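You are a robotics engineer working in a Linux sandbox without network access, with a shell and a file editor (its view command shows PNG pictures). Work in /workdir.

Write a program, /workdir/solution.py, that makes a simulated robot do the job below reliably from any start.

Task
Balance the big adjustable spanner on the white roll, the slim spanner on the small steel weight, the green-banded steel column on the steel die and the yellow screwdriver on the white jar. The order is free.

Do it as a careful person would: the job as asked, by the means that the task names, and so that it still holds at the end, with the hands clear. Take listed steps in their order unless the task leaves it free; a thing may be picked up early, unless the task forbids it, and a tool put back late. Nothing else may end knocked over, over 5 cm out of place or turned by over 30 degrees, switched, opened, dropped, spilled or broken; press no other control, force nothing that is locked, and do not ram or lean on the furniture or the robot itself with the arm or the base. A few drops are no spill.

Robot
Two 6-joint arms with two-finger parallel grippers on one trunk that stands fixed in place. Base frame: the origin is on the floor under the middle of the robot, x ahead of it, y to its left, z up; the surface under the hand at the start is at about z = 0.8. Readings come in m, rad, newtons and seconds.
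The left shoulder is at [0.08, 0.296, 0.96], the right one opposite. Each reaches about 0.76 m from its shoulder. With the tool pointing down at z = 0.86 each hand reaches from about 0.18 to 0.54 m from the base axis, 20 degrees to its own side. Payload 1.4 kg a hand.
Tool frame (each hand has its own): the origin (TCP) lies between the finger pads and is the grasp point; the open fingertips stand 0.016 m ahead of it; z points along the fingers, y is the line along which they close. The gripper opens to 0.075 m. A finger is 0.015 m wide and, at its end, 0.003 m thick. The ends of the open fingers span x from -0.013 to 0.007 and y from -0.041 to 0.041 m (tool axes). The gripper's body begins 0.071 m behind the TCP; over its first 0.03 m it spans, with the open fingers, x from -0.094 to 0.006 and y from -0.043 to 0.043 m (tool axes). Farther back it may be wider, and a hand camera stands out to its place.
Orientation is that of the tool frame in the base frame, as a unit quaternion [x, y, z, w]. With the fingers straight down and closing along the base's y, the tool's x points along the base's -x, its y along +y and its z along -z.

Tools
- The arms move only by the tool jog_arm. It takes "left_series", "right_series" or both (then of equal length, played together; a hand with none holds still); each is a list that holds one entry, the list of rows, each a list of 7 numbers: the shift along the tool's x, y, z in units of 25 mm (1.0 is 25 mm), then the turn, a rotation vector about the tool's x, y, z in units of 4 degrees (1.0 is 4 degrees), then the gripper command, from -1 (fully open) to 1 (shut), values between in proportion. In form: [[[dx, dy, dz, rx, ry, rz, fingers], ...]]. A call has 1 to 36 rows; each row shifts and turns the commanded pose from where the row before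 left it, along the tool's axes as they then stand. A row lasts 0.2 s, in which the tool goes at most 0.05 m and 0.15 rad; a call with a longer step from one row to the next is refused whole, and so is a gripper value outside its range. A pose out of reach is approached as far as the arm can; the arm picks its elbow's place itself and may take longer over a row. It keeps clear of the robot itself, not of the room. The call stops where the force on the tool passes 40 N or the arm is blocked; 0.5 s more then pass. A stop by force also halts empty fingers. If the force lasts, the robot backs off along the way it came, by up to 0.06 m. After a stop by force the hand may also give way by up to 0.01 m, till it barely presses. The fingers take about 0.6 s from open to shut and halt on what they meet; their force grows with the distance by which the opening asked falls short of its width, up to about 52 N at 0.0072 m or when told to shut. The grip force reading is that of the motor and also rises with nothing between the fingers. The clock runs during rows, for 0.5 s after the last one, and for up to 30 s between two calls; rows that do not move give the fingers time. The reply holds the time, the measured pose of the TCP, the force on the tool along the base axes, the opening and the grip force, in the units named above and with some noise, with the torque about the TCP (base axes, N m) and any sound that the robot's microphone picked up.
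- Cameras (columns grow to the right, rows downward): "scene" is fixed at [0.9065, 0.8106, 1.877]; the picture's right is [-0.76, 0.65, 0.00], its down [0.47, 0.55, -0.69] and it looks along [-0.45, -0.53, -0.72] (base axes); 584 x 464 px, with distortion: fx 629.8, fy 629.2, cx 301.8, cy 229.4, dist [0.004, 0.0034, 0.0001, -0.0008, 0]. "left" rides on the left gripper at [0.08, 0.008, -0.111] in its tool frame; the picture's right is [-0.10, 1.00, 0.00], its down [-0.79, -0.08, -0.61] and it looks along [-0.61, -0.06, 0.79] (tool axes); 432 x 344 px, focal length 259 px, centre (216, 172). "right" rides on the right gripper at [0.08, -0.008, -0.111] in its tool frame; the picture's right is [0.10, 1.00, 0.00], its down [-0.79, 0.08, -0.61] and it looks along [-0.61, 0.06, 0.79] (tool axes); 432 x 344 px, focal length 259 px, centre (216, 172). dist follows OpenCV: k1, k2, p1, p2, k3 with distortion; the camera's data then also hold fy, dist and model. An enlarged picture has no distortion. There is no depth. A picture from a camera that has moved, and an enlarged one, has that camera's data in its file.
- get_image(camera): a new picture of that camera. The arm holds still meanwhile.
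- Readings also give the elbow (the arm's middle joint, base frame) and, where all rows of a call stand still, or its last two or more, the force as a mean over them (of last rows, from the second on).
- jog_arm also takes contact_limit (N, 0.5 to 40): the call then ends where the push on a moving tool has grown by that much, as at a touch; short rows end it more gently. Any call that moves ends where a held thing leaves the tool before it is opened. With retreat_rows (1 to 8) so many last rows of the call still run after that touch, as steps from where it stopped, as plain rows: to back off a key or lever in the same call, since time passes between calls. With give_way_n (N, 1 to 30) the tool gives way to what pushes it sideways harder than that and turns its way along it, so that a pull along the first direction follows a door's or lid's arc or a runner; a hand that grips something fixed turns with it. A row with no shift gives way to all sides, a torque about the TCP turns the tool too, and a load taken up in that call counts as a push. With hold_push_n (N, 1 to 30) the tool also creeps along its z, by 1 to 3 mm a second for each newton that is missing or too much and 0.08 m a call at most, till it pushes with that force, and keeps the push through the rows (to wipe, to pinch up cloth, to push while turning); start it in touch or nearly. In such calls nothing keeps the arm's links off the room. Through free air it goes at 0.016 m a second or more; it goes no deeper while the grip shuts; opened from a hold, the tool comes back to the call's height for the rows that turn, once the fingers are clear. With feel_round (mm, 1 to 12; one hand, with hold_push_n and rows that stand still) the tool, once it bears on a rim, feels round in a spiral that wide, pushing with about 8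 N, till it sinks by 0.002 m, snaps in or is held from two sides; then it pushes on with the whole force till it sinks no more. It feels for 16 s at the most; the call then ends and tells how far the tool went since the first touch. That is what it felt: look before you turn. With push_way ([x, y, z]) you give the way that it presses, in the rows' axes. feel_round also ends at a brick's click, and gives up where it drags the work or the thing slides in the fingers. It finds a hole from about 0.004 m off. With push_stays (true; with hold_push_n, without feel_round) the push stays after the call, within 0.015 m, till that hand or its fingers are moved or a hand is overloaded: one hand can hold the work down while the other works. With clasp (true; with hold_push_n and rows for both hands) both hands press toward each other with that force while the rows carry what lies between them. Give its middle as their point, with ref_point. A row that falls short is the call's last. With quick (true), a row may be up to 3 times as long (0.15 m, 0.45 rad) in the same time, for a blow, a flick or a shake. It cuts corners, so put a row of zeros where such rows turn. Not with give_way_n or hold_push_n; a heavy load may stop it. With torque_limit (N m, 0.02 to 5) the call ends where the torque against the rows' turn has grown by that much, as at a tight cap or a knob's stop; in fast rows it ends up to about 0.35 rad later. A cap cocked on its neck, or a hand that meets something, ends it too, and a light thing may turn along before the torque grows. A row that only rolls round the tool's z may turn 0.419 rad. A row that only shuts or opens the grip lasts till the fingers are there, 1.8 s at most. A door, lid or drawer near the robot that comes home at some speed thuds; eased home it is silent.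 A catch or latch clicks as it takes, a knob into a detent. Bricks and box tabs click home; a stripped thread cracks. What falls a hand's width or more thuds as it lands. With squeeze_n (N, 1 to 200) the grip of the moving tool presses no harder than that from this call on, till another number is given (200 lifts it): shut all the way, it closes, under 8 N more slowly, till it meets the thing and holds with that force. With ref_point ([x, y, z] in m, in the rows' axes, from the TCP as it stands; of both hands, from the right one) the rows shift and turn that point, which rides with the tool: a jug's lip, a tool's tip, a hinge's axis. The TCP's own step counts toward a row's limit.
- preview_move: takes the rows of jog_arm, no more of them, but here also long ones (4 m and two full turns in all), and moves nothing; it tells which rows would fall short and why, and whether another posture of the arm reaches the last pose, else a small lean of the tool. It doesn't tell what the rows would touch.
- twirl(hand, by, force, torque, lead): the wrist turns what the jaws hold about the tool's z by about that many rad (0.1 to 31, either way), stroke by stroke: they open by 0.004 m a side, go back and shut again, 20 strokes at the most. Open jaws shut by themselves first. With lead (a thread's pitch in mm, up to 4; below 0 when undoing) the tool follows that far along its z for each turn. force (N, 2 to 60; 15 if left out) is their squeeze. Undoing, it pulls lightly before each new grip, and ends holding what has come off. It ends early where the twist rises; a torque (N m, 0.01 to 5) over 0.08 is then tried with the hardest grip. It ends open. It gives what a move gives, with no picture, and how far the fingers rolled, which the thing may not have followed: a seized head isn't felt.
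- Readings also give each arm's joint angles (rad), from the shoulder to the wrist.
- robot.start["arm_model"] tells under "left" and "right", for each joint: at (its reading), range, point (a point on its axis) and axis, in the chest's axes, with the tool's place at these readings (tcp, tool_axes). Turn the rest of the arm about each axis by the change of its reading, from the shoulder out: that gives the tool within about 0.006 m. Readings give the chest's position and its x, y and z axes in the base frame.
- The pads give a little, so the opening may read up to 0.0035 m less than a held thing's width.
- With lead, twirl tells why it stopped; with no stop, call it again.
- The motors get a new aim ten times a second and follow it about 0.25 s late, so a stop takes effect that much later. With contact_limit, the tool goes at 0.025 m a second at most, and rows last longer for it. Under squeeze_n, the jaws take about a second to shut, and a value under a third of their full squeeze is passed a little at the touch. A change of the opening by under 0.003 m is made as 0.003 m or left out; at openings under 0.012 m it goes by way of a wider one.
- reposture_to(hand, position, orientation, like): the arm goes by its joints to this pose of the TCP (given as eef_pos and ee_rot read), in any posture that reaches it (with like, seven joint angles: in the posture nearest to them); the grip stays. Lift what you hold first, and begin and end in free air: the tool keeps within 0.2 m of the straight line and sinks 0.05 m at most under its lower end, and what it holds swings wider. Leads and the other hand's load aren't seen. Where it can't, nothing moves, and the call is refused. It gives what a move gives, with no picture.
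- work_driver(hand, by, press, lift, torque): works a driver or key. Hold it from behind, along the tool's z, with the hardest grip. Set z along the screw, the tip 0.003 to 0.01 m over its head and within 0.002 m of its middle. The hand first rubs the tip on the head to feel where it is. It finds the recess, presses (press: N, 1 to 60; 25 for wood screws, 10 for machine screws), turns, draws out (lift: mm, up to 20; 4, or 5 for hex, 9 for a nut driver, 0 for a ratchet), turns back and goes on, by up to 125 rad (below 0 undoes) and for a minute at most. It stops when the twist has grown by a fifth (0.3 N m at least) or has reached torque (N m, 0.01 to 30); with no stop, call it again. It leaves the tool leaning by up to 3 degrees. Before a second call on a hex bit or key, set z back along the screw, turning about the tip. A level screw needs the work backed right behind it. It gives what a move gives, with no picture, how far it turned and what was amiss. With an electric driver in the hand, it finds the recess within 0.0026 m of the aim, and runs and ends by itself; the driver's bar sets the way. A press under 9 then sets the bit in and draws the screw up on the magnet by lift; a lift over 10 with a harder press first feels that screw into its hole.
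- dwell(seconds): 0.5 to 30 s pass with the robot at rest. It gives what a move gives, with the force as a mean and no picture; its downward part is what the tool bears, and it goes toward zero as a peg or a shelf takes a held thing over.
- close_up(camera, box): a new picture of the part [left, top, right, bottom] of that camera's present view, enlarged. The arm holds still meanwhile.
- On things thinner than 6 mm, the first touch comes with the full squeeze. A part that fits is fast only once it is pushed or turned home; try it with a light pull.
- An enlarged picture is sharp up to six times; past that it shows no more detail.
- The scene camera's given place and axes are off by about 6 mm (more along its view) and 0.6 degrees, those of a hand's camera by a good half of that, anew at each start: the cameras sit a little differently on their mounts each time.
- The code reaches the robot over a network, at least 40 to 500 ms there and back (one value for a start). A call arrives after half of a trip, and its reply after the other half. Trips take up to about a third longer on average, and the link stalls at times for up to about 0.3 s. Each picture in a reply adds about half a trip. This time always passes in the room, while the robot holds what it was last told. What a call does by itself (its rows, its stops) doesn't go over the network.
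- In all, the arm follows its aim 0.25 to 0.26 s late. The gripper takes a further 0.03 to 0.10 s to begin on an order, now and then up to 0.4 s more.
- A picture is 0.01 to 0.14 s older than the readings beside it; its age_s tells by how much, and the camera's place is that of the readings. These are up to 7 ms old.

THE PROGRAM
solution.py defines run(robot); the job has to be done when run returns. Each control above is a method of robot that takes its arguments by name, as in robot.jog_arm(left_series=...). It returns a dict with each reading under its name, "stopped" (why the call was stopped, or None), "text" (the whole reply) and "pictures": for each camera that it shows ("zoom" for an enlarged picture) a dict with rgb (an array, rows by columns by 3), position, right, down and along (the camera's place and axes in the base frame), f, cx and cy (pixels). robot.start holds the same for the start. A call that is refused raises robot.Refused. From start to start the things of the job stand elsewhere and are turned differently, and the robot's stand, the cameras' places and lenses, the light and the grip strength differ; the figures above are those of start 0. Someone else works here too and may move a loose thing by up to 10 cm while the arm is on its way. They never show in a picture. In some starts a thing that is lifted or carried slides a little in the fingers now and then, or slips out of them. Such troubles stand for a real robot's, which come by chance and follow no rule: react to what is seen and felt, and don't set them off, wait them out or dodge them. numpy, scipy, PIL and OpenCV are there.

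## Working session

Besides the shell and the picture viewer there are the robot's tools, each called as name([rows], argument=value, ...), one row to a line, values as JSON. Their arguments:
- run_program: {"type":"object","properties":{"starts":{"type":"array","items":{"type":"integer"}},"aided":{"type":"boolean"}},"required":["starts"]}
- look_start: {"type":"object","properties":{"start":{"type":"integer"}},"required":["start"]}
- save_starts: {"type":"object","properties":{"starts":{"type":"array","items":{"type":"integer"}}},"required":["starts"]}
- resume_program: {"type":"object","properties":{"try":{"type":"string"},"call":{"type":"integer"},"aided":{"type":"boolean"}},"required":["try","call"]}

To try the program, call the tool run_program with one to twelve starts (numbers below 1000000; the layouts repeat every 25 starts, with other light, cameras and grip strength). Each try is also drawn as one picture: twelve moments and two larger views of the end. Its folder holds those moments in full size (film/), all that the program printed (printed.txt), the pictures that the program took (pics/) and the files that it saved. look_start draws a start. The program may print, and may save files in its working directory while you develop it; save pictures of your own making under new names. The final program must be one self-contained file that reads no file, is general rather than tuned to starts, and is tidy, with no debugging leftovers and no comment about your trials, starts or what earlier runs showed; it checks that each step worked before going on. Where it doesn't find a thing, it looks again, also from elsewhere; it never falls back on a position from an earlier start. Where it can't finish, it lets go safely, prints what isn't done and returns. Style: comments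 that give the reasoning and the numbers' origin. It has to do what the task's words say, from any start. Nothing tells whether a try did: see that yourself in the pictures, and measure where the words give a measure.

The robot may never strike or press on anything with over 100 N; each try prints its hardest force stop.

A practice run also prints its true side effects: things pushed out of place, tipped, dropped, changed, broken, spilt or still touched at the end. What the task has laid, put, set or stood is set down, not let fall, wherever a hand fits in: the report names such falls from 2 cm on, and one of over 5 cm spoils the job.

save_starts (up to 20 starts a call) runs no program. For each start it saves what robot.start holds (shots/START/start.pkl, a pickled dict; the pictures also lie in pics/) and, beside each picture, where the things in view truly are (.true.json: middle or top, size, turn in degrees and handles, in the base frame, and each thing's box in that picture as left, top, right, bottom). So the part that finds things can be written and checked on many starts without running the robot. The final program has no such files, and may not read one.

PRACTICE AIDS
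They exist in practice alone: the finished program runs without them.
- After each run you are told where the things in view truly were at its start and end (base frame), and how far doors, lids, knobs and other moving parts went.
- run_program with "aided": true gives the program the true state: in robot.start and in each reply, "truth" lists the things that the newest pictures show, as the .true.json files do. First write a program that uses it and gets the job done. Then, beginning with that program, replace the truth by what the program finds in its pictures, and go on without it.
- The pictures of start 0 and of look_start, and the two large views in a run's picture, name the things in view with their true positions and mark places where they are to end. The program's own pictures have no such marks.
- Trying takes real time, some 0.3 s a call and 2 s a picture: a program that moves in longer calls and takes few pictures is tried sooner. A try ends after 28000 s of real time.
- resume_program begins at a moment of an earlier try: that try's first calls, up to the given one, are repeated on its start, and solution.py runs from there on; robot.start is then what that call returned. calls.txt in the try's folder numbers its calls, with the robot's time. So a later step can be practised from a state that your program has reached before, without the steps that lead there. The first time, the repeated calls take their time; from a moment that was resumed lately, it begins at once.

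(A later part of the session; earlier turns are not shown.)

```bash
cd /workdir; cat dev/src/37_seek.py dev/src/40_plan.py
```

```text
# ---------------------------------------------------------------------------------------------
# Finding a thing anew.

WORK_AREA = np.array([(.22, -.76), (.76, .64)])    # corners of the part of the bench that a hand reaches


def on_bench(xy, yaw=0.):
    return pose(rot(yaw * Z), [*xy, BENCH])


def lie(shape, pitch=0., height=0.):
    """A thing's pose over the spot where it lies: flat, or with one end raised, or on top of something."""
    R = rot(pitch * Y)
    return pose(R, (height - (shape.points @ R[2]).min() if pitch else height + shape.rest) * Z)


class Seeker:
    """Slides a thing's outline over the bench, at every turn, in one picture."""
    STEP = 2.5 * MM
    LAYER = 15 * MM              # an outline is split into layers this thick, each slid in its own plane
    RIM = 50                     # steps by which the longest tool reaches beyond its middle

    def __init__(self, world, view, area, mask):
        self.view, self.camera, self.low = view, world.camera(view), area[0]
        self.cells = np.ceil((area[1] - area[0]) / self.STEP).astype(int) + 1
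        self.distance = norm(np.r_[area.mean(0), BENCH] - self.camera[:3, 3])
        self.responses = view.responses(self.STEP * view.f / self.distance, mask)
        self.planes = {}

    def plane(self, kind, layer):
        if (kind, layer) not in self.planes:
            corner = np.r_[self.low - self.RIM * self.STEP, BENCH + (layer + .4) * self.LAYER]
            H = self.view.K @ self.camera[:3, :3].T @ np.c_[self.STEP * X, self.STEP * Y, corner - self.camera[:3, 3]]
            size = tuple(int(n) for n in self.cells + 2 * self.RIM)
            flat = cv2.warpPerspective(self.responses[kind], H, size, borderValue=CHANCE,
                                       flags=cv2.INTER_LINEAR | cv2.WARP_INVERSE_MAP)
            rows, columns = np.ogrid[:size[1], :size[0]]
            flat[H[2, 0] * columns + H[2, 1] * rows + H[2, 2] < 20 * MM] = CHANCE     # behind the camera
            self.planes[kind, layer] = flat
        return self.planes[kind, layer]

    def places(self, shape, lying, yaws, keep):
        """The likeliest poses of a thing that lies like this, with their scores."""
        eye = self.camera[:3, 3]
        best, turn = np.zeros((2, *self.cells[::-1]), 'f4')
        # An outline changes with the line of sight, so the area is taken in patches some 25 degrees wide.
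        cuts = [np.linspace(0, n, int(n * self.STEP / (.45 * self.distance)) + 2).astype(int) for n in self.cells]
        for (x0, x1), (y0, y1) in itertools.product(*(zip(cut, cut[1:]) for cut in cuts)):
            middle = self.low + self.STEP * np.array([x0 + x1, y0 + y1]) / 2
            if not self.view.holds(self.view.pixels(at(inv(self.camera), [*middle, BENCH])), -self.view.f / 2):
                continue
            for yaw in yaws:
                T = inv(self.camera) @ on_bench(middle, yaw) @ lying
                C, kinds, W = Outline(self.view, shape.edges(inv(T)[:3, 3]), T, shape.paint).template()
                P = at(self.camera, C)
                layers = np.maximum((P[:, 2] - BENCH) // self.LAYER, 0).astype(int)
                P = eye + (P - eye) * ((BENCH + (layers + .4) * self.LAYER - eye[2]) / (P[:, 2] - eye[2]))[:, None]
                steps = np.clip(np.round((P[:, :2] - middle) / self.STEP), -self.RIM, self.RIM).astype(int) + self.RIM
                score = np.zeros((y1 - y0, x1 - x0), 'f4')
                for (i, j), kind, layer, w in zip(steps, kinds, layers, W):
                    score = cv2.scaleAdd(self.plane(kind, layer)[y0 + j:y1 + j, x0 + i:x1 + i], w, score)
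                turn[y0:y1, x0:x1][score > best[y0:y1, x0:x1]] = yaw
                best[y0:y1, x0:x1] = np.maximum(best[y0:y1, x0:x1], score)
        found = []
        for _ in range(keep):
            j, i = np.unravel_index(best.argmax(), best.shape)
            found.append((float(best[j, i]), on_bench(self.low + self.STEP * np.array([i, j]), turn[j, i]) @ lying))
            cv2.circle(best, (int(i), int(j)), 4, 0, -1)
        return found


def mosaic(tiles):
    """One picture from four enlarged quarters (the top left first), and a mask of their seams."""
    first = tiles[0]
    height, width = first['rgb'].shape[:2]
    rgb, seams = np.zeros((2 * height, 2 * width, 3), 'u1'), np.ones((2 * height, 2 * width), 'u1')
    for tile in tiles:
        k = first['f'] / tile['f']
        move = np.array([[k, 0, first['cx'] - k * tile['cx']], [0, k, first['cy'] - k * tile['cy']]])
        cv2.warpAffine(tile['rgb'], move, rgb.shape[1::-1], rgb, borderMode=cv2.BORDER_TRANSPARENT)
        inner = np.pad(np.ones(np.array(tile['rgb'].shape[:2]) - 8, 'u1'), 4)
        seams[cv2.warpAffine(inner, move, rgb.shape[1::-1]) > 0] = 0
    return dict(first, rgb=rgb), seams


# ---------------------------------------------------------------------------------------------
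# Planning: how to hold each tool, at what turn to leave it, and in which order.

class Handling:
    """How a tool is held and laid (mm along its x, unless said otherwise).

    balance: the point that goes over the middle of the support.
    grips:   where it may be held, and at what cost: with the hand's camera toward its -x end, and its +x end.
    width:   what the fingers measure there.
    tips:    height of the fingertips over its underside while they shut.
    under:   how far below its origin it meets the support.
    tilts:   sideways leans of the hand (degrees) that its section allows.
    """

    def __init__(self, balance, grips, width, tips, under, tilts=(0,)):
        self.balance, self.width, self.tips, self.under = balance * MM, width * MM, tips * MM, under * MM
        self.grips = [(flip, x * MM, cost) for flip in (0, 1) for x, cost in grips[flip].items()]
        self.tilts, self.opening = np.array(tilts) * DEG, self.width + 18 * MM


# The thin tools are best held beyond their balance point: the fingers then pass beside the narrow
# support, and the camera has it in view.  The other grips are for tight places and long reaches.
HANDLING = {
    BIG: Handling(24, ({4: 0, -15: 2, -35: 5}, {12: 0, -10: 2, -35: 5}), width=20.5, tips=1.5, under=6.5),
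    SLIM: Handling(7, ({28: 0, -17: 2, 42: 3, -35: 4}, {-14: 0, 31: 2, -32: 3}), width=13.5, tips=0, under=1.8),
    COLUMN: Handling(0, ({18: 0, -18: 3, 38: 3}, {-18: 0, 18: 3, -38: 3}), width=12, tips=1.5, under=7,
                     tilts=(0, -8, 8, -15, 15)),
    DRIVER: Handling(-30, ({-50: 0, -65: 2, -85: 5},) * 2, width=31, tips=4, under=15.5,
                     tilts=(0, -10, 10, -20, 20, -28, 28)),
}
PAD = np.array([1, 0, 12]) * MM          # the middle of what grips, in tool axes
RISE = 30 * MM                           # the straight stretch above every grasp and every support
AWKWARD, RECKLESS = 8, 45                # costs from which a move is avoided, and not made at all
PARKED = np.array([-1.55, .1, 1.65, 1.35, 1.57, 0])      # swung out to the side, over the floor


def fingertips(opening):
    return np.array([(x, side * (opening / 2 / MM + y), z)
                     for x, z in ((7, 16), (-8, 12)) for y in (0, 3) for side in (1, -1)]) * MM


@functools.lru_cache(maxsize=64)
def hand_points(opening):
    """Points on the outside of the hand, in tool axes."""
    points = []
    for z, far, thick in ((16, -4, 3), (4, -16, 5), (-12, -29, 8), (-30, -44, 15), (-50, -60, 23), (-66, -60, 25)):
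        points += [(x, side * (opening / 2 / MM + y), z) for x in np.linspace(far, 7, 2 + int(-far / 15))
                   for y in (0, thick) for side in (1, -1)]
    points += itertools.product(np.linspace(-94, 8, 7), np.linspace(-60, 60, 7), (-71,))      # body and rail
    points += itertools.product((-94, -44, 8), (-45, 0, 45), (-105, -150, -200))              # motor and wrist
    points += itertools.product((30, 55, 75, 100), (-25, 0, 25), (-98, -130))                 # camera on its stalk
    return np.array(points) * MM


@functools.lru_cache
def beads(name):
    """A tool as a row of balls: middles and radii."""
    rows = {BIG: [(-97, 11), (25, 12), (45, 23), (82, 27)], SLIM: [(-77, 11), (-60, 7), (50, 9), (73, 15)],
            COLUMN: [(-73, 7), (73, 7)], DRIVER: [(-94, 17), (-45, 16), (-10, 13), (5, 4), (100, 4)]}[name]
    x, radius = np.array(rows).T * MM
    along = np.linspace(x[0], x[-1], 21)
    return np.outer(along, X), np.interp(along, x, radius)


@functools.lru_cache
def tool_points(name):
    middles, radii = beads(name)
    thick = np.minimum(radii, SHAPES[name].top)
    return np.vstack([middles + np.outer(r, way) for r, way in ((radii, Y), (radii, -Y), (thick, -Z))]
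                     + [middles[[0, -1]] + np.outer(radii[[0, -1]] * [-1, 1], X)])


def sweep(name, T, grasp):
    """What a tool at T and the open hand at it take up."""
    return np.vstack([at(T @ grasp, hand_points(HANDLING[name].opening)), at(T, tool_points(name))])


def gap(points, name, T):
    """The least distance from the points to a thing at pose T."""
    local, shape = at(inv(T), points), SHAPES[name]
    if name in SUPPORT:
        middles, radii = beads(name)
        aside = (np.hypot(local[:, :1] - middles[:, 0], local[:, 1:2]) - radii).min(1)
        over = abs(local[:, 2]) - shape.top
    else:
        aside, over = np.hypot(local[:, 0], local[:, 1]) - shape.radius, local[:, 2] - shape.top
    return float((np.hypot(np.maximum(aside, 0), np.maximum(over, 0)) + np.minimum(np.maximum(aside, over), 0)).min())


def crowding(distance):
    """The cost of passing this near to something: nothing from 30 mm on, prohibitive under about 6 mm."""
    return (max(0., 30 * MM - distance) / (18 * MM)) ** 2 + 20 * max(0., 1 - distance / (8 * MM))


def grasp_pose(name, flip, grip, lean, tilt):
    """The tool frame in a lying thing's axes: leaning along the thing, and tilted across it."""
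    how = HANDLING[name]
    R = rot(flip * math.pi * Z) @ rot(tilt * X) @ rot(-lean * Y) @ DOWN
    # Tilted, the lower finger just clears the bench while the hand is open.
    z = max(how.tips - (fingertips(0) @ R[2]).min(), min(how.tips, MM) - (fingertips(how.opening) @ R[2]).min())
    z -= SHAPES[name].rest
    # The thing's axis stays midway between the pads.
    return pose(R, [grip - R[0] @ PAD, -z * math.tan(tilt) * (-1) ** flip, z])


def squared(name, grasp):
    """The hand's pose in a tool's axes once the pads have shut on it: flat flanks turn to meet them."""
    across = grasp[:3, 1]
    goal = unit(across * [0, 1, name == DRIVER])
    T = pose(rot(np.cross(across, goal)), np.zeros(3)) @ shift(-grasp[0, 3] * X) @ grasp
    return shift(grasp[0, 3] * X - goal * (goal @ T[:3, 3])) @ T


def resting_pose(name, support, yaw):
    """A tool lying level on its support, which stands at the pose `support`."""
    how = HANDLING[name]
    top = support[:3, 3] + (SHAPES[SUPPORT[name]].top + how.under) * Z
    return pose(rot(yaw * Z), top) @ shift(-how.balance * X)


Hold = collections.namedtuple('Hold', 'cost hand grasp held')       # the hand's pose before and after it shuts
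Move = collections.namedtuple('Move', 'cost name hold end final')   # to the support if final, else to the bench


class Planner:
    def __init__(self, world):
        self.world = world
        self.ground = np.zeros((0, 2), 'f4')     # outline of the stretch of bench on which the things were found

    def note_free_ground(self, name):
        """The things were laid clear of the monitors and the oven, so the ground that they span is free."""
        points = at(self.world.thing(name), SHAPES[name].points)[:, :2].astype('f4')
        self.ground = cv2.convexHull(np.vstack([self.ground, points]))[:, 0]

    def trespass(self, points):
        """The cost of reaching out beyond that ground; there is open floor on the robot's side."""
        if not len(self.ground):
            return 0.
        low, high = self.ground.min(0), self.ground.max(0)
        x, y = points[points[:, 0] > low[0], :2].T
        return (max(0., np.r_[0, x - high[0], y - high[1], low[1] - y].max() - 20 * MM) / (40 * MM)) ** 2

    def strain(self, hand, T):
        """The cost of working at T: the arm is least exact near its limits and needs room to correct."""
        least = slack(self.world.joints_for(hand, T))
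        if least > .04:
            least = min(least, slack(self.world.joints_for(hand, shift(RISE * Z) @ T)))
        return math.inf if least <= .04 else (max(0., .3 - least) / .2) ** 2

    def squeeze(self, points, others):
        """The cost of taking up these points among the other things."""
        return self.trespass(points) + sum(crowding(gap(points, other, self.world.thing(other))) for other in others)

    def holds(self, name, T=None):
        """The ways to hold a tool, cheapest first; with T, those in which it can be taken up from there."""
        how, found = HANDLING[name], []
        points = hand_points(how.opening)
        for (flip, grip, cost), lean, tilt in itertools.product(how.grips, np.arange(-20, 45, 5) * DEG, how.tilts):
            grasp = grasp_pose(name, flip, grip, lean, tilt)
            cost += (lean / DEG / (30 if lean > 0 else 15)) ** 2 + (tilt / DEG / (18 if name == DRIVER else 10)) ** 2
            for hand in SIDE:
                extra = 0 if T is None else self.strain(hand, T @ grasp)
                if T is not None and extra < math.inf:
                    height = at(T @ grasp, points)[:, 2] - BENCH
                    extra += crowding(height[points[:, 2] < -40 * MM].min()) + max(0., -height.min() / MM - 2)
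                found.append(Hold(cost + extra, hand, grasp, squared(name, grasp)))
        return sorted((hold for hold in found if hold.cost < math.inf), key=lambda hold: hold.cost)

    def moves(self, name, start, holds, others):
        """The best ways to bring a tool from `start` (if given) to its support, each ending at a different turn."""
        support, best, least = self.world.thing(SUPPORT[name]), {}, math.inf
        points = hand_points(HANDLING[name].opening)
        for hold in holds:
            if hold.cost > least + 4:
                break
            if norm(support[:2, 3] - SHOULDER[hold.hand][:2]) > .74:
                continue
            cost = hold.cost + (0 if start is None else self.squeeze(at(start @ hold.grasp, points), others))
            for yaw in np.arange(0, 360, 10) * DEG:
                end, bound = resting_pose(name, support, yaw), best[yaw].cost if yaw in best else least + 4
                total = cost + self.strain(hold.hand, end @ hold.held) if cost < bound else math.inf
                if total < bound:
                    total += self.squeeze(sweep(name, end, hold.held), set(others) - {SUPPORT[name]})
                if total < bound:
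                    best[yaw], least = Move(total, name, hold, end, True), min(least, total)
        return sorted(best.values(), key=lambda move: move.cost)[:24]

    def stopover(self, name, start, holds):
        """The best way to lay a tool on the bench, where some hand can take it on to its support."""
        others = set(self.world.anchor) - {name}
        points = hand_points(HANDLING[name].opening)
        if start is not None:
            holds = sorted((hold._replace(cost=hold.cost + self.squeeze(at(start @ hold.grasp, points), others))
                            for hold in holds), key=lambda hold: hold.cost)[:8]
        onward = self.moves(name, None, self.holds(name), others) if SUPPORT[name] in others else []
        options = []
        # Both hands reach this part of the bench, and the pen, the mouse and the keyboard lie beyond it.
        for x, y, yaw in itertools.product(np.arange(.36, .54, .03), np.arange(-.42, .33, .03), np.arange(0, 360, 30) * DEG):
            end = on_bench((x, y), yaw) @ lie(SHAPES[name])
            body = at(end, tool_points(name))
            if min(cv2.pointPolygonTest(self.ground, p.tolist(), True) for p in body[-2:, :2]) < -20 * MM:
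                continue
            cost, hold = min(((hold.cost + self.strain(hold.hand, end @ hold.held), hold) for hold in holds), key=lambda o: o[0])
            if cost < math.inf:
                options.append((cost + self.squeeze(body, others) + 4 * norm(end[:2, 3] - self.world.thing(name)[:2, 3]), hold, end))
        best = None
        for cost, hold, end in sorted(options, key=lambda option: option[0])[:300]:
            cost += self.squeeze(at(end @ hold.held, points), others)
            cost += min([30.] + [move.cost + self.strain(move.hold.hand, end @ move.hold.grasp) for move in onward])
            if best is None or cost < best.cost:
                best = Move(cost, name, hold, end, False)
        return best

    def next_move(self, names):
        """The first move of the cheapest order, counting how each tool is in the others' way before and after."""
        lying = {name: self.world.thing(name) for name in names}
        holds = {name: self.holds(name, lying[name]) for name in names}
        moves = {name: self.moves(name, lying[name], holds[name], set(self.world.anchor) - set(names)) for name in names}
        easy = [name for name in names if moves[name] and moves[name][0].cost < AWKWARD]
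        if easy:
            return self.best_order({name: moves[name] for name in easy}, set(names) - set(easy))
        options = [move for name in names for move in moves[name][:1]]
        options += [self.stopover(name, lying[name], holds[name]) for name in names if holds[name]]
        return min((move for move in options if move and move.cost < RECKLESS),
                   key=lambda move: move.cost + 3 * (not move.final), default=None)

    def best_order(self, moves, others):
        names = list(moves)
        sweeps = {name: [np.vstack([sweep(name, self.world.thing(name), move.hold.grasp), sweep(name, move.end, move.hold.held)])
                         for move in moves[name]] for name in names}

        def spread(table, *axes):
            """Lays a table of costs along its tools' axes of the table of all choices."""
            table = np.array(table).transpose(np.argsort([names.index(name) for name in axes]))
            return table.reshape([len(moves[name]) if name in axes else 1 for name in names])

        def passing(name, other):
            return np.array([crowding(gap(points, other, self.world.thing(other))) for points in sweeps[name]])

        before = {}              # what it costs to do a before b
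        for a, b in itertools.permutations(names, 2):
            placed = [[crowding(gap(points, a, move.end) - 10 * MM) for points in sweeps[b]] for move in moves[a]]
            before[a, b] = spread(passing(a, b), a) + spread(placed, a, b)
        alone = sum(spread(sum((passing(name, other) for other in others), np.array([move.cost for move in moves[name]])), name)
                    for name in names)
        options = []
        for order in itertools.permutations(names):
            # The column is the easiest to upset, so it is best left till late.
            total = alone + sum(before[pair] + .3 * (pair[0] == COLUMN) for pair in itertools.combinations(order, 2))
            choice = np.unravel_index(total.argmin(), total.shape)
            options.append((total.min(), [moves[name][choice[names.index(name)]] for name in order]))
        self.last = min(options, key=lambda option: option[0])
        return self.last[1][0]

    def above(self, hand, T, height):
        """Joint angles for the pose T raised by `height`: drawn in or leant outward if it must be."""
        out = unit((T[:3, 3] - SHOULDER[hand]) * [1, 1, 0])
        changes = sorted(itertools.product(range(0, 160, 8), range(-30, 45, 3)), key=lambda c: c[0] / 8 + abs(c[1]) / 2)
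        for inward, lean in changes:
            R = rot(lean * DEG * np.cross(out, Z)) @ T[:3, :3]
            q = self.world.joints_for(hand, pose(R, T[:3, 3] + height * Z - inward * MM * out))
            if slack(q) > .04:
                return q
        return None

    def viewpoint(self, hand, T, height, aside=0.):
        """Joint angles at that height over the pose T, from where the camera has T in view above the fingertips."""
        for lean in sorted(range(-45, 50, 5), key=abs):
            R = T[:3, :3] @ rot(lean * DEG * Y)
            sight = R @ rot(-20 * DEG * Y) @ Z
            if sight[2] < -.6:
                q = self.world.joints_for(hand, pose(R, T[:3, 3] + height * sight / sight[2] + aside * R[:, 1]))
                if slack(q) > .08:
                    return q
        return self.above(hand, T, height)

    def route(self, hand, q_from, q_to, load, least):
        """Postures from one to the other: the lowest way, from the height `least` up, that passes the things widely."""
        world = self.world
        points = hand_points(world.opening[hand])
        if load:
            points = np.vstack([points, at(world.in_hand(load), tool_points(load))])
        others = [(name, world.thing(name)) for name in world.anchor if name != load]
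        ends = [world.tool(hand, q) for q in (q_from, q_to)]

        def risk(q):
            T = world.tool(hand, q)
            P = at(T, points)
            nearest = min([P[:, 2].min() - BENCH] + [gap(P, name, T) for name, T in others])
            # A tool is not carried toward the bench's front edge, lest it slip there.
            brink = max(0., min(end[0, 3] for end in ends) - T[0, 3]) / (10 * MM) if load else 0
            return crowding(nearest) + self.trespass(P) + brink

        allowed, options = max(risk(q_from), risk(q_to)), [(math.inf, [q_from, q_to])]
        for level, tuck in itertools.product([least] + [z for z in np.arange(.86, 1.03, .02) if z > least], (0, .5, 1)):
            via = [q if T[2, 3] >= level else self.above(hand, T, level - T[2, 3]) for q, T in zip((q_from, q_to), ends)]
            if any(q is None for q in via):
                continue
            middle = (via[0] + via[1]) / 2
            middle[1:4] += tuck * (PARKED - middle)[1:4]
            way = [q_from, via[0], middle, via[1], q_to]
            worst = max(risk(a + (b - a) * t) for a, b in zip(way, way[1:])
                        for t in np.linspace(0, 1, 2 + int(abs(b - a).max() / .05)))
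            options.append((max(worst - allowed, 0) + 4 * (level - least) * (level > ends[0][2, 3]) + .2 * tuck, way))
            if options[-1][0] == 0:
                break
        return min(options, key=lambda option: option[0])[1]
```

```bash
cd /workdir; cat dev/src/50_arm.py dev/src/55_eyes.py dev/src/60_job.py
```

```text
# ---------------------------------------------------------------------------------------------
# Moving an arm and looking through its camera.

class Trouble(Exception):
    """A step did not work out; the message says what was seen or felt."""


class Arm:
    """The joints are soft and have friction, so every goal is reached by the readings, in steps."""

    def __init__(self, robot, world, hand):
        self.robot, self.world, self.hand = robot, world, hand
        self.reading = read_pose(robot.start, hand)
        self.command = self.reading.copy()       # rows are steps from the commanded pose, so it is tracked
        self.fingers = -1.
        self.load = None                         # the tool in this hand

    @property
    def q(self):
        return self.world.q[self.hand]

    @property
    def opening(self):
        return self.world.opening[self.hand]

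    @property
    def tool(self):
        return self.world.tool(self.hand)

    def play(self, poses):
        """Commands the poses one after another, a row for each."""
        for first in range(0, len(poses), 36):
            rows, command = [], self.command
            for T in poses[first:first + 36]:
                step, command = inv(command) @ T, T
                rows.append(np.r_[step[:3, 3] / (25 * MM), rotvec(step[:3, :3]) / (4 * DEG), self.fingers].tolist())
            try:
                reply = self.robot.jog_arm(**{self.hand + '_series': [rows]})
            except self.robot.Refused as refusal:
                raise Trouble('a move was refused: %s' % refusal)
            self.reading = read_pose(reply, self.hand)
            self.command = self.reading if reply['stopped'] else command
            self.world.moved(self.hand, self.reading)
            self.world.opening[self.hand] = reply[self.hand + '_grip_width']
            if reply['stopped']:
                raise Trouble(reply['stopped'])

    def travel(self, way, speed):
        """Goes through the postures, straight in the joints, at some m/s, easing in and out."""
        corners = [self.command]
        for a, b in zip(way, way[1:]):
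            corners += [forward(self.hand, a + (b - a) * t) for t in np.linspace(0, 1, 2 + int(abs(b - a).max() / .05))[1:]]
        steps = [inv(a) @ b for a, b in zip(corners, corners[1:])]
        steps = [np.r_[step[:3, 3], rotvec(step[:3, :3])] for step in steps]
        # A row lasts 0.2 s; a turn counts as the way of a point 0.25 m out.
        rows = np.cumsum([0] + [max(norm(step[:3]), .25 * norm(step[3:]), 1e-6) / (.2 * speed) for step in steps])
        pace = np.r_[.3, .6, np.ones(int(rows[-1])), .6, .3]
        where = np.interp(np.cumsum(pace) / pace.sum() * rows[-1], rows, np.arange(len(rows)))
        index = np.minimum(where.astype(int), len(steps) - 1)
        self.play([corners[k] @ twist((t - k) * steps[k]) for k, t in zip(index, where)])

    def aim(self, T):
        """The reading at which the tool is truly at T."""
        q = self.world.joints_for(self.hand, T)
        if slack(q) < -.02:
            raise Trouble('a pose is out of the %s arm\'s reach' % self.hand)
        return forward(self.hand, q)

    def nudge(self, move, R=None, pace=8 * MM):
        """Shifts the command by `move` (base axes) and turns it to R, at `pace` a row."""
        turn = np.zeros(3) if R is None else rotvec(R @ self.command[:3, :3].T)
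        n = 1 + int(max(norm(move) / pace, norm(turn) / (6 * pace)))
        self.play([pose(rot(turn * t) @ self.command[:3, :3], self.command[:3, 3] + move * t) for t in np.arange(1, n + 1) / n])

    def rise(self, height):
        """Goes straight up.  The first 10 mm or so of the command only take up the joints' friction."""
        goal = self.reading[2, 3] + height
        for extra in 10 * MM, 3 * MM:
            if self.reading[2, 3] < goal - 4 * MM:
                self.nudge((goal - self.reading[2, 3] + extra) * Z, pace=6 * MM)

    def descend(self, T, within):
        """Comes down to T through free air in ever shorter steps, correcting sideways as it goes."""
        goal = self.aim(T)
        for _ in range(20):
            error = goal[:3, 3] - self.reading[:3, 3]
            height, aside = -error[2], norm(error[:2])
            if height < MM and aside < within:
                return
            if norm(self.command[:3, 3] - self.reading[:3, 3]) > 25 * MM:     # friction makes about half of that
                raise Trouble('the %s hand is held up on its way down' % self.hand)
            # The last mm of the way down are kept until the tool is over its goal.
            spare = height - 2 * max(0., aside - within)
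            step = min(height, 1.2 * MM) if height < 2.4 * MM else min(height / 2, 12 * MM)
            self.nudge(np.r_[.75 * error[:2], -step if spare > 0 or height < -2 * MM else 0], goal[:3, :3], pace=6 * MM)
            if height < 0 and aside < 1.5 * within:
                return

    def touch(self, T):
        """Creeps down the last few mm to T, or until the tool bears on something.

        While it sinks freely, the tool trails its command by a steady amount.  Where it falls 3 mm
        further behind it presses with a few N; that much is then taken back, so that the arm does
        not spring when the fingers open.
        """
        goal, behind, sunk = self.aim(T), 0., MM
        for _ in range(24):
            error = goal[:3, 3] - self.reading[:3, 3]
            if error[2] > -.3 * MM:
                break
            aside = np.clip(.6 * error[:2], -.6 * MM, .6 * MM) * (sunk > .4 * MM)      # never drag what is touched
            was = self.reading[2, 3]
            self.nudge(np.r_[aside, -1.2 * MM])
            sunk = was - self.reading[2, 3]
            behind = max(0., behind + 1.2 * MM - 1.5 * sunk)
            if behind > np.interp(-error[2], (3 * MM, 6 * MM), (3 * MM, 8 * MM)):    # higher up it may be friction
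                break
        if behind > MM:
            self.nudge(behind * Z)

    def set_fingers(self, opening):
        """The opening that goes with the next rows."""
        self.fingers = float(1 - 2 * min(opening, 75 * MM) / (75 * MM))

    def grip(self, opening):
        self.set_fingers(opening)
        self.play([self.command] * 3)

    def view(self):
        return View(self.hand, self.robot.get_image(camera=self.hand)['pictures'][self.hand])


def enlarged(robot, view, pixels, most=4.):
    """A new, enlarged picture of the part of a view that holds these pixels."""
    pixels = np.clip(pixels, 0, view.size)
    low, high = pixels.min(0) - 8, pixels.max(0) + 8
    size = view.size * np.clip(((high - low) / view.size).max(), 1 / most, 1)
    corner = np.clip((low + high - size) / 2, 0, view.size - size)
    reply = robot.close_up(camera=view.camera, box=[int(v) for v in (*corner, *(corner + size))])
    return View(view.camera, reply['pictures']['zoom'])


# ---------------------------------------------------------------------------------------------
# Keeping track of the things.

CLEAR = .42      # share of a thing's edges beyond which no other thing is mistaken for it
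# What is allowed for before each look (mm and degrees, in the thing's axes): first a little, so
# that a slightly wrong fit does not stick, then more if the thing is not seen clearly.
ON_BENCH = sigmas((2, 2, 0), (0, 0, 1)), sigmas((7, 7, 0), (0, 0, 3))
RAISED = sigmas((2, 2, 1), (.5, 1, 1)), sigmas((6, 6, 3), (2, 4, 4))
IN_HAND = sigmas((1.5, .1, .5), (.1, 1, .2)), sigmas((12, .3, 3), (.5, 10, 1))


class Eyes:
    def __init__(self, robot, world):
        self.robot, self.world = robot, world
        self.handled = set()     # tools that have been lifted, and so may have fallen anyhow

    def shapes(self, name):
        return [SHAPES[name], TURNED_OVER[name]] if name in TURNED_OVER and name in self.handled else [SHAPES[name]]

    def overview(self):
        """The scene, twice as sharp as in one picture, and a mask of the seams between its quarters."""
        width, height = self.robot.start['pictures']['scene']['rgb'].shape[1::-1]
        tiles = [self.robot.close_up(camera='scene', box=[u, v, u + width // 2, v + height // 2])['pictures']['zoom']
                 for v in (0, height // 2) for u in (0, width // 2)]
        picture, seams = mosaic(tiles)
        return View('scene', picture), seams

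    def closer(self, view, names):
        """An enlarged picture of the named things in a view, or None if they are outside it."""
        outlines = self.world.outlines(view, names, self.world.x)
        if not outlines:
            return None
        if view.camera == 'scene':       # the overview counts twice as many pixels as the camera
            whole = View('scene', self.robot.start['pictures']['scene'])
            return enlarged(self.robot, whole, whole.pixels(np.vstack([o.C for o in outlines.values()])), 6)
        return enlarged(self.robot, view, np.vstack([o.uv for o in outlines.values()]))

    def allow(self, name, much):
        world = self.world
        if world.holder[name]:
            world.loosen(name, IN_HAND[much], at(inv(world.in_hand(name)), PAD))
        else:
            flat = world.thing(name)[2, 3] < BENCH + SHAPES[name].rest + 4 * MM
            world.loosen(name, (ON_BENCH if flat else RAISED)[much])

    def check(self, view, names):
        """Learns from a view, fitting the named things afresh.  Gives the outlines of all that it should show."""
        world = self.world
        for name in names:
            self.allow(name, 0)
        outlines = world.observe(view)
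        for name in names:
            if name in outlines and outlines[name].quality < CLEAR:
                saved = world.save()
                self.allow(name, 1)
                again = world.observe(view, [name]).get(name)
                if again and again.quality > max(outlines[name].quality, SEEN) + .07:
                    outlines[name] = again
                else:
                    world.restore(saved)
        return outlines

    def confirm(self, view, name, T, doubt):
        """Tries in an enlarged picture whether a thing is at about T, and notes it if so.

        A spanner's straight middle fits just as well end for end or face down, so all these are tried.
        """
        world, before = self.world, self.world.save()
        world.put(name, T, doubt)
        closer = self.closer(view, [name])
        best = CLEAR, None
        for shape, turn in itertools.product(self.shapes(name) if closer else [], (0, math.pi)[:1 + (name in TURNED_OVER)]):
            world.restore(before)
            world.shape[name] = shape
            world.put(name, T @ pose(rot(turn * Z)), doubt)
            outline = world.observe(closer, [name]).get(name)
            if outline and outline.shown > .4 and outline.quality > best[0]:
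                best = outline.quality, world.save()
        world.restore(before)
        return best

    def search(self, view, name, area, blind=0):
        """Seeks a thing in the part of a view that no known thing explains.  True if it is found."""
        world = self.world
        seeker = Seeker(world, view, area, world.taken(view) | blind)
        yaws = np.arange(0, 180 if name == COLUMN else 360, 3) * DEG if name in SUPPORT else [0.]
        shape, handled = SHAPES[name], name in self.handled
        # A thing is likeliest to lie flat.  A fallen tool may also lean on something, or lie on its support.
        rounds = [([lie(shape)], sigmas((4, 4, 1 if handled else .3), (1, 1, 2) if handled else (.3, .3, 2)))]
        if handled:
            leaning = [lie(shape, sign * pitch * DEG) for pitch in (10, 20, 30, 42) for sign in (1, -1)]
            rounds.append((leaning + [lie(shape, 0, SHAPES[SUPPORT[name]].top)], sigmas((5, 5, 4), (5, 5, 3))))
        best = CLEAR, None
        for lies, doubt in rounds:
            places = [place for face, lying in itertools.product(self.shapes(name), lies)
                      for place in seeker.places(face, lying, yaws, 3)]
            for score, T in sorted(places, key=lambda place: -place[0])[:3]:
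                if score > SEEN and best[0] < .55:
                    best = max(best, self.confirm(view, name, T, doubt), key=lambda result: result[0])
            if best[0] >= .55:
                break
        if best[1]:
            world.restore(best[1])
        return bool(best[1])


# ---------------------------------------------------------------------------------------------
# The job.

OVER_ALL = .95   # a height of the TCP at which the fingers clear even the screwdriver on its jar
# The most striking things are sought first; what they cover then cannot mislead the search for the rest.
FINDING_ORDER = JAR, DRIVER, ROLL, DIE, BIG, COLUMN, SLIM, WEIGHT


class Missing(Trouble):
    def __init__(self, name):
        super().__init__('the %s is not seen where it was' % name)
        self.name = name


class Job:
    def __init__(self, robot):
        self.robot, self.world = robot, World(robot.start)
        self.eyes, self.planner = Eyes(robot, self.world), Planner(self.world)
        self.arms = {hand: Arm(robot, self.world, hand) for hand in SIDE}
        self.last_seen = {}      # the last pose of each thing that is not known now

    def go(self, arm, q, least=0.):
        if q is None:
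            raise Trouble('a pose is out of the %s arm\'s reach' % arm.hand)
        arm.travel(self.planner.route(arm.hand, arm.q, q, arm.load, least), .1 if arm.load else .18)

    def park(self, arm):
        if abs(arm.q - PARKED).max() > .15:
            self.go(arm, PARKED, OVER_ALL)

    def prepare(self, arm):
        """Parks an arm, and there finds its camera's true place from the fingers against the bright floor."""
        raised = self.planner.above(arm.hand, arm.tool, max(0., .97 - arm.tool[2, 3]))
        arm.travel([arm.q, raised, np.r_[raised[0], PARKED[1:]], PARKED], .18)
        view = arm.view()
        outline = self.world.observe(view, [FINGERS])[FINGERS]
        self.world.observe(enlarged(self.robot, view, outline.uv[outline.P[:, 2] > -25 * MM]), [FINGERS], search=False)

    # -- Looking

    def look(self, arm, names, closely=None):
        """Makes sure through a hand's camera that the named things, and those near them, are where expected."""
        world, view = self.world, arm.view()
        outlines = self.eyes.check(view, names)
        quality = {name: outline.quality for name, outline in outlines.items()}
        closer = self.eyes.closer(view, closely or names)
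        if closer:
            for name, outline in world.observe(closer, search=False).items():
                quality[name] = max(quality.get(name, 0), outline.quality)
        for name in names:
            if quality.get(name, 0) < SEEN:
                raise Missing(name)
        for name, outline in outlines.items():
            near = norm(world.thing(name)[:2, 3] - arm.tool[:2, 3]) < .15
            if near and outline.shown > .6 and quality[name] < .18:
                raise Missing(name)

    def lose(self, name):
        if name in self.world.anchor:
            self.last_seen[name] = self.world.thing(name)
            del self.world.anchor[name]

    def find(self, name, view, area=WORK_AREA, blind=0):
        """Seeks a thing in a view: first where it was last, then all over the area."""
        if name in self.last_seen:
            _, found = self.eyes.confirm(view, name, self.last_seen[name], RAISED[0] if self.high(name) else ON_BENCH[0] + sigmas(.3, .3))
            if found:
                self.world.restore(found)
        if name in self.world.anchor or self.eyes.search(view, name, area, blind):
            self.planner.note_free_ground(name)

    def high(self, name):
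        return self.last_seen[name][2, 3] > BENCH + 25 * MM

    def scan(self, name):
        """Takes the hands' cameras over the bench, for a thing that is hidden from the scene camera."""
        spots = [np.array(spot) for spot in itertools.product((.56, .38), (.15, -.1, .4, -.35, -.58))]
        if name in self.last_seen:
            last = self.last_seen[name][:2, 3]
            spots = [last] + sorted(spots, key=lambda spot: norm(spot - last))
        for spot in spots:
            arm, other = (self.arms[hand] for hand in sorted(SIDE, key=lambda hand: norm(spot - SHOULDER[hand][:2])))
            out = spot - SHOULDER[arm.hand][:2]
            self.park(other)
            arm.set_fingers(75 * MM)
            self.go(arm, self.planner.viewpoint(arm.hand, on_bench(spot, math.atan2(out[1], out[0])) @ pose(DOWN), .19), OVER_ALL)
            view = arm.view()
            self.world.observe(view)
            for missing in FINDING_ORDER:
                if missing not in self.world.anchor:
                    self.find(missing, view, np.array([spot - .2, spot + .2]))
            if name in self.world.anchor:
                break
        self.park(arm)

    def inspect(self):
        """With the hands clear, checks on every thing, and finds those that are not known."""
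        for arm in self.arms.values():
            self.park(arm)
        view, seams = self.eyes.overview()
        outlines = self.eyes.check(view, list(self.world.anchor))
        for name in FINDING_ORDER:
            if name not in outlines or outlines[name].quality < CLEAR:
                self.lose(name)
        for name in FINDING_ORDER:
            if name not in self.world.anchor:
                self.find(name, view, blind=seams)
        for name in FINDING_ORDER:
            if name not in self.world.anchor:
                self.scan(name)

    def balanced(self, name):
        """Whether the tool was last seen lying level, at the height of its support's top and across it."""
        world, support = self.world, SUPPORT[name]
        if name not in world.anchor or support not in world.anchor or world.holder[name]:
            return False
        T = world.thing(name)
        x, y, z = (inv(resting_pose(name, world.thing(support), heading(T))) @ T)[:3, 3]
        return math.hypot(x, y) < SHAPES[support].radius + 5 * MM and abs(z) < 10 * MM and abs(T[2, 0]) < .17

    # -- Handling

    def pick(self, move):
        arm, name, world, how = self.arms[move.hold.hand], move.name, self.world, HANDLING[move.name]

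        def grasp(up):
            return shift(up * Z) @ world.thing(name) @ move.hold.grasp

        arm.set_fingers(how.opening)
        self.go(arm, self.planner.viewpoint(arm.hand, grasp(0), .14), OVER_ALL)
        self.look(arm, [name])
        self.go(arm, self.planner.viewpoint(arm.hand, grasp(0), .07))
        self.look(arm, [name])
        self.go(arm, self.planner.above(arm.hand, grasp(0), RISE + 12 * MM))
        for up in RISE, 8 * MM:
            arm.descend(grasp(up), 1.5 * MM)
            self.look(arm, [name])
        # The slim spanner is so thin that the fingertips have to feel for the bench.
        arm.touch(grasp(-2 * MM if name == SLIM else 0))
        arm.grip(0)
        if abs(arm.opening - how.width) > 5 * MM:
            raise Trouble('the fingers shut to %.0f mm at the %s' % (arm.opening / MM, name))
        self.eyes.handled.add(name)
        held = squared(name, inv(world.thing(name)) @ arm.tool)
        world.put(name, arm.tool @ inv(held), sigmas((1, .4, 1), (.5, 1, .7)), arm.hand)
        arm.load = name
        self.look(arm, [name])
        arm.rise(RISE - 5 * MM)

    def release(self, arm):
        """Opens, first a little so that the tool is still fenced in, and goes straight up."""
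        name = arm.load
        arm.grip(arm.opening + 7 * MM)
        self.world.put(name, self.world.thing(name), sigmas((1.5, 1.5, 1.5), (3, 2.5, 1.5)))
        arm.load = None
        arm.grip(HANDLING[name].opening + 4 * MM)
        arm.rise(2 * SHAPES[name].rest + 20 * MM)

    def place(self, arm, yaw):
        name, world, support = arm.load, self.world, SUPPORT[arm.load]

        def resting(up):
            return shift(up * Z) @ resting_pose(name, world.thing(support), yaw) @ inv(world.in_hand(name))

        def miss():
            return norm((resting(0) - arm.tool)[:2, 3])

        # The held tool would hide a narrow support, so the first look at it is from one side.
        aside = 25 * MM * np.sign(world.lens(arm.hand)[1, 3]) * (name in (SLIM, COLUMN))
        self.go(arm, self.planner.viewpoint(arm.hand, resting(0), 35 * MM, aside), resting(20 * MM)[2, 3])
        self.look(arm, [name, support], [support])
        self.go(arm, self.planner.above(arm.hand, resting(0), RISE))
        arm.descend(resting(16 * MM), 1.5 * MM)
        self.look(arm, [name, support], [support])
        # The die's top, the smallest, is 5 mm in radius; this leaves more than half of each top in hand.
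        allowed = {BIG: 5, SLIM: 3, COLUMN: 2, DRIVER: 4}[name] * MM
        for _ in range(4):
            arm.descend(resting(6 * MM), .4 * allowed)
            self.look(arm, [name, support], [support])
            if miss() > allowed:
                arm.descend(resting(5 * MM), .4 * allowed)
            arm.touch(resting(-2.5 * MM))
            self.look(arm, [name, support], [support])
            if miss() < allowed and arm.tool[2, 3] < resting(5 * MM)[2, 3]:
                break
            arm.rise(14 * MM)
        else:
            raise Trouble('the %s does not come to rest over the %s' % (name, support))
        self.release(arm)
        self.go(arm, self.planner.viewpoint(arm.hand, resting_pose(name, world.thing(support), yaw) @ inv(world.thing(name)) @ arm.tool, 25 * MM))
        self.look(arm, [name, support])

    def lay_down(self, arm, end):
        name, world = arm.load, self.world

        def lying(up):
            return shift(up * Z) @ end @ inv(world.in_hand(name))

        self.go(arm, self.planner.above(arm.hand, lying(0), RISE))
        self.eyes.check(arm.view(), [name])
        arm.descend(lying(8 * MM), 3 * MM)
        arm.touch(lying(-6 * MM))
        self.release(arm)

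    def hold(self, arm):
        held = inv(self.world.in_hand(arm.load))
        return Hold(0., arm.hand, held, held)

    def carry_out(self, move):
        arm, name, world = self.arms[move.hold.hand], move.name, self.world
        self.pick(move)
        if not move.final:
            return self.lay_down(arm, move.end)
        for _ in range(3):
            try:
                return self.place(arm, heading(move.end))
            except Missing as missing:
                if not arm.load or missing.name == name:
                    raise
                # Something has been moved.  It is sought with the tool still in hand, and the way planned anew.
                arm.rise(max(0., world.thing(SUPPORT[name])[2, 3] + SHAPES[SUPPORT[name]].top + .045 - arm.tool[2, 3]))
                self.lose(missing.name)
                last = self.last_seen[missing.name][:2, 3]
                area = np.array([last - .13, last + .13])
                self.find(missing.name, arm.view(), area)
                if missing.name not in world.anchor:
                    view, seams = self.eyes.overview()
                    self.find(missing.name, view, area, seams)
                if missing.name not in world.anchor:
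                    raise
                moves = self.planner.moves(name, None, [self.hold(arm)], set(world.anchor) - {name})
                if not moves or moves[0].cost > AWKWARD:
                    raise
                move = min(moves, key=lambda move: move.cost + norm(rotvec(move.end[:3, :3].T @ world.thing(name)[:3, :3])))
        raise Trouble('the things round the %s keep changing' % SUPPORT[name])

    def free_hand(self, arm):
        """Lays down whatever a hand still holds, and brings the hand up clear of the things."""
        if arm.load and arm.opening > 6 * MM:
            try:
                arm.rise(15 * MM)
                move = self.planner.stopover(arm.load, None, [self.hold(arm)])
                if move:
                    self.lay_down(arm, move.end)
            except Trouble as trouble:
                print(trouble)
        if arm.load:
            self.lose(arm.load)
            arm.load = None
        if arm.fingers > .99 and arm.opening > 2 * MM:
            arm.grip(arm.opening + 12 * MM)
        arm.rise(min(45 * MM, OVER_ALL - arm.tool[2, 3]))

    def run(self):
        for arm in self.arms.values():
            self.prepare(arm)
        attempts = collections.Counter()
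        while True:
            self.inspect()
            todo = [name for name in SUPPORT if not self.balanced(name)]
            ready = [name for name in todo if {name, SUPPORT[name]} <= set(self.world.anchor) and attempts[name] < 7]
            move = self.planner.next_move(ready) if ready else None
            if move is None:
                return todo
            attempts[move.name] += 1
            try:
                self.carry_out(move)
            except Trouble as trouble:
                print('%s: %s' % (move.name, trouble))
                self.free_hand(self.arms[move.hold.hand])


def run(robot):
    todo = Job(robot).run()
    for name in todo:
        print('Not done: the %s is not balanced on the %s.' % (name, SUPPORT[name]))
    if not todo:
        print('All four tools were seen balanced on their supports, with the hands clear.')
```

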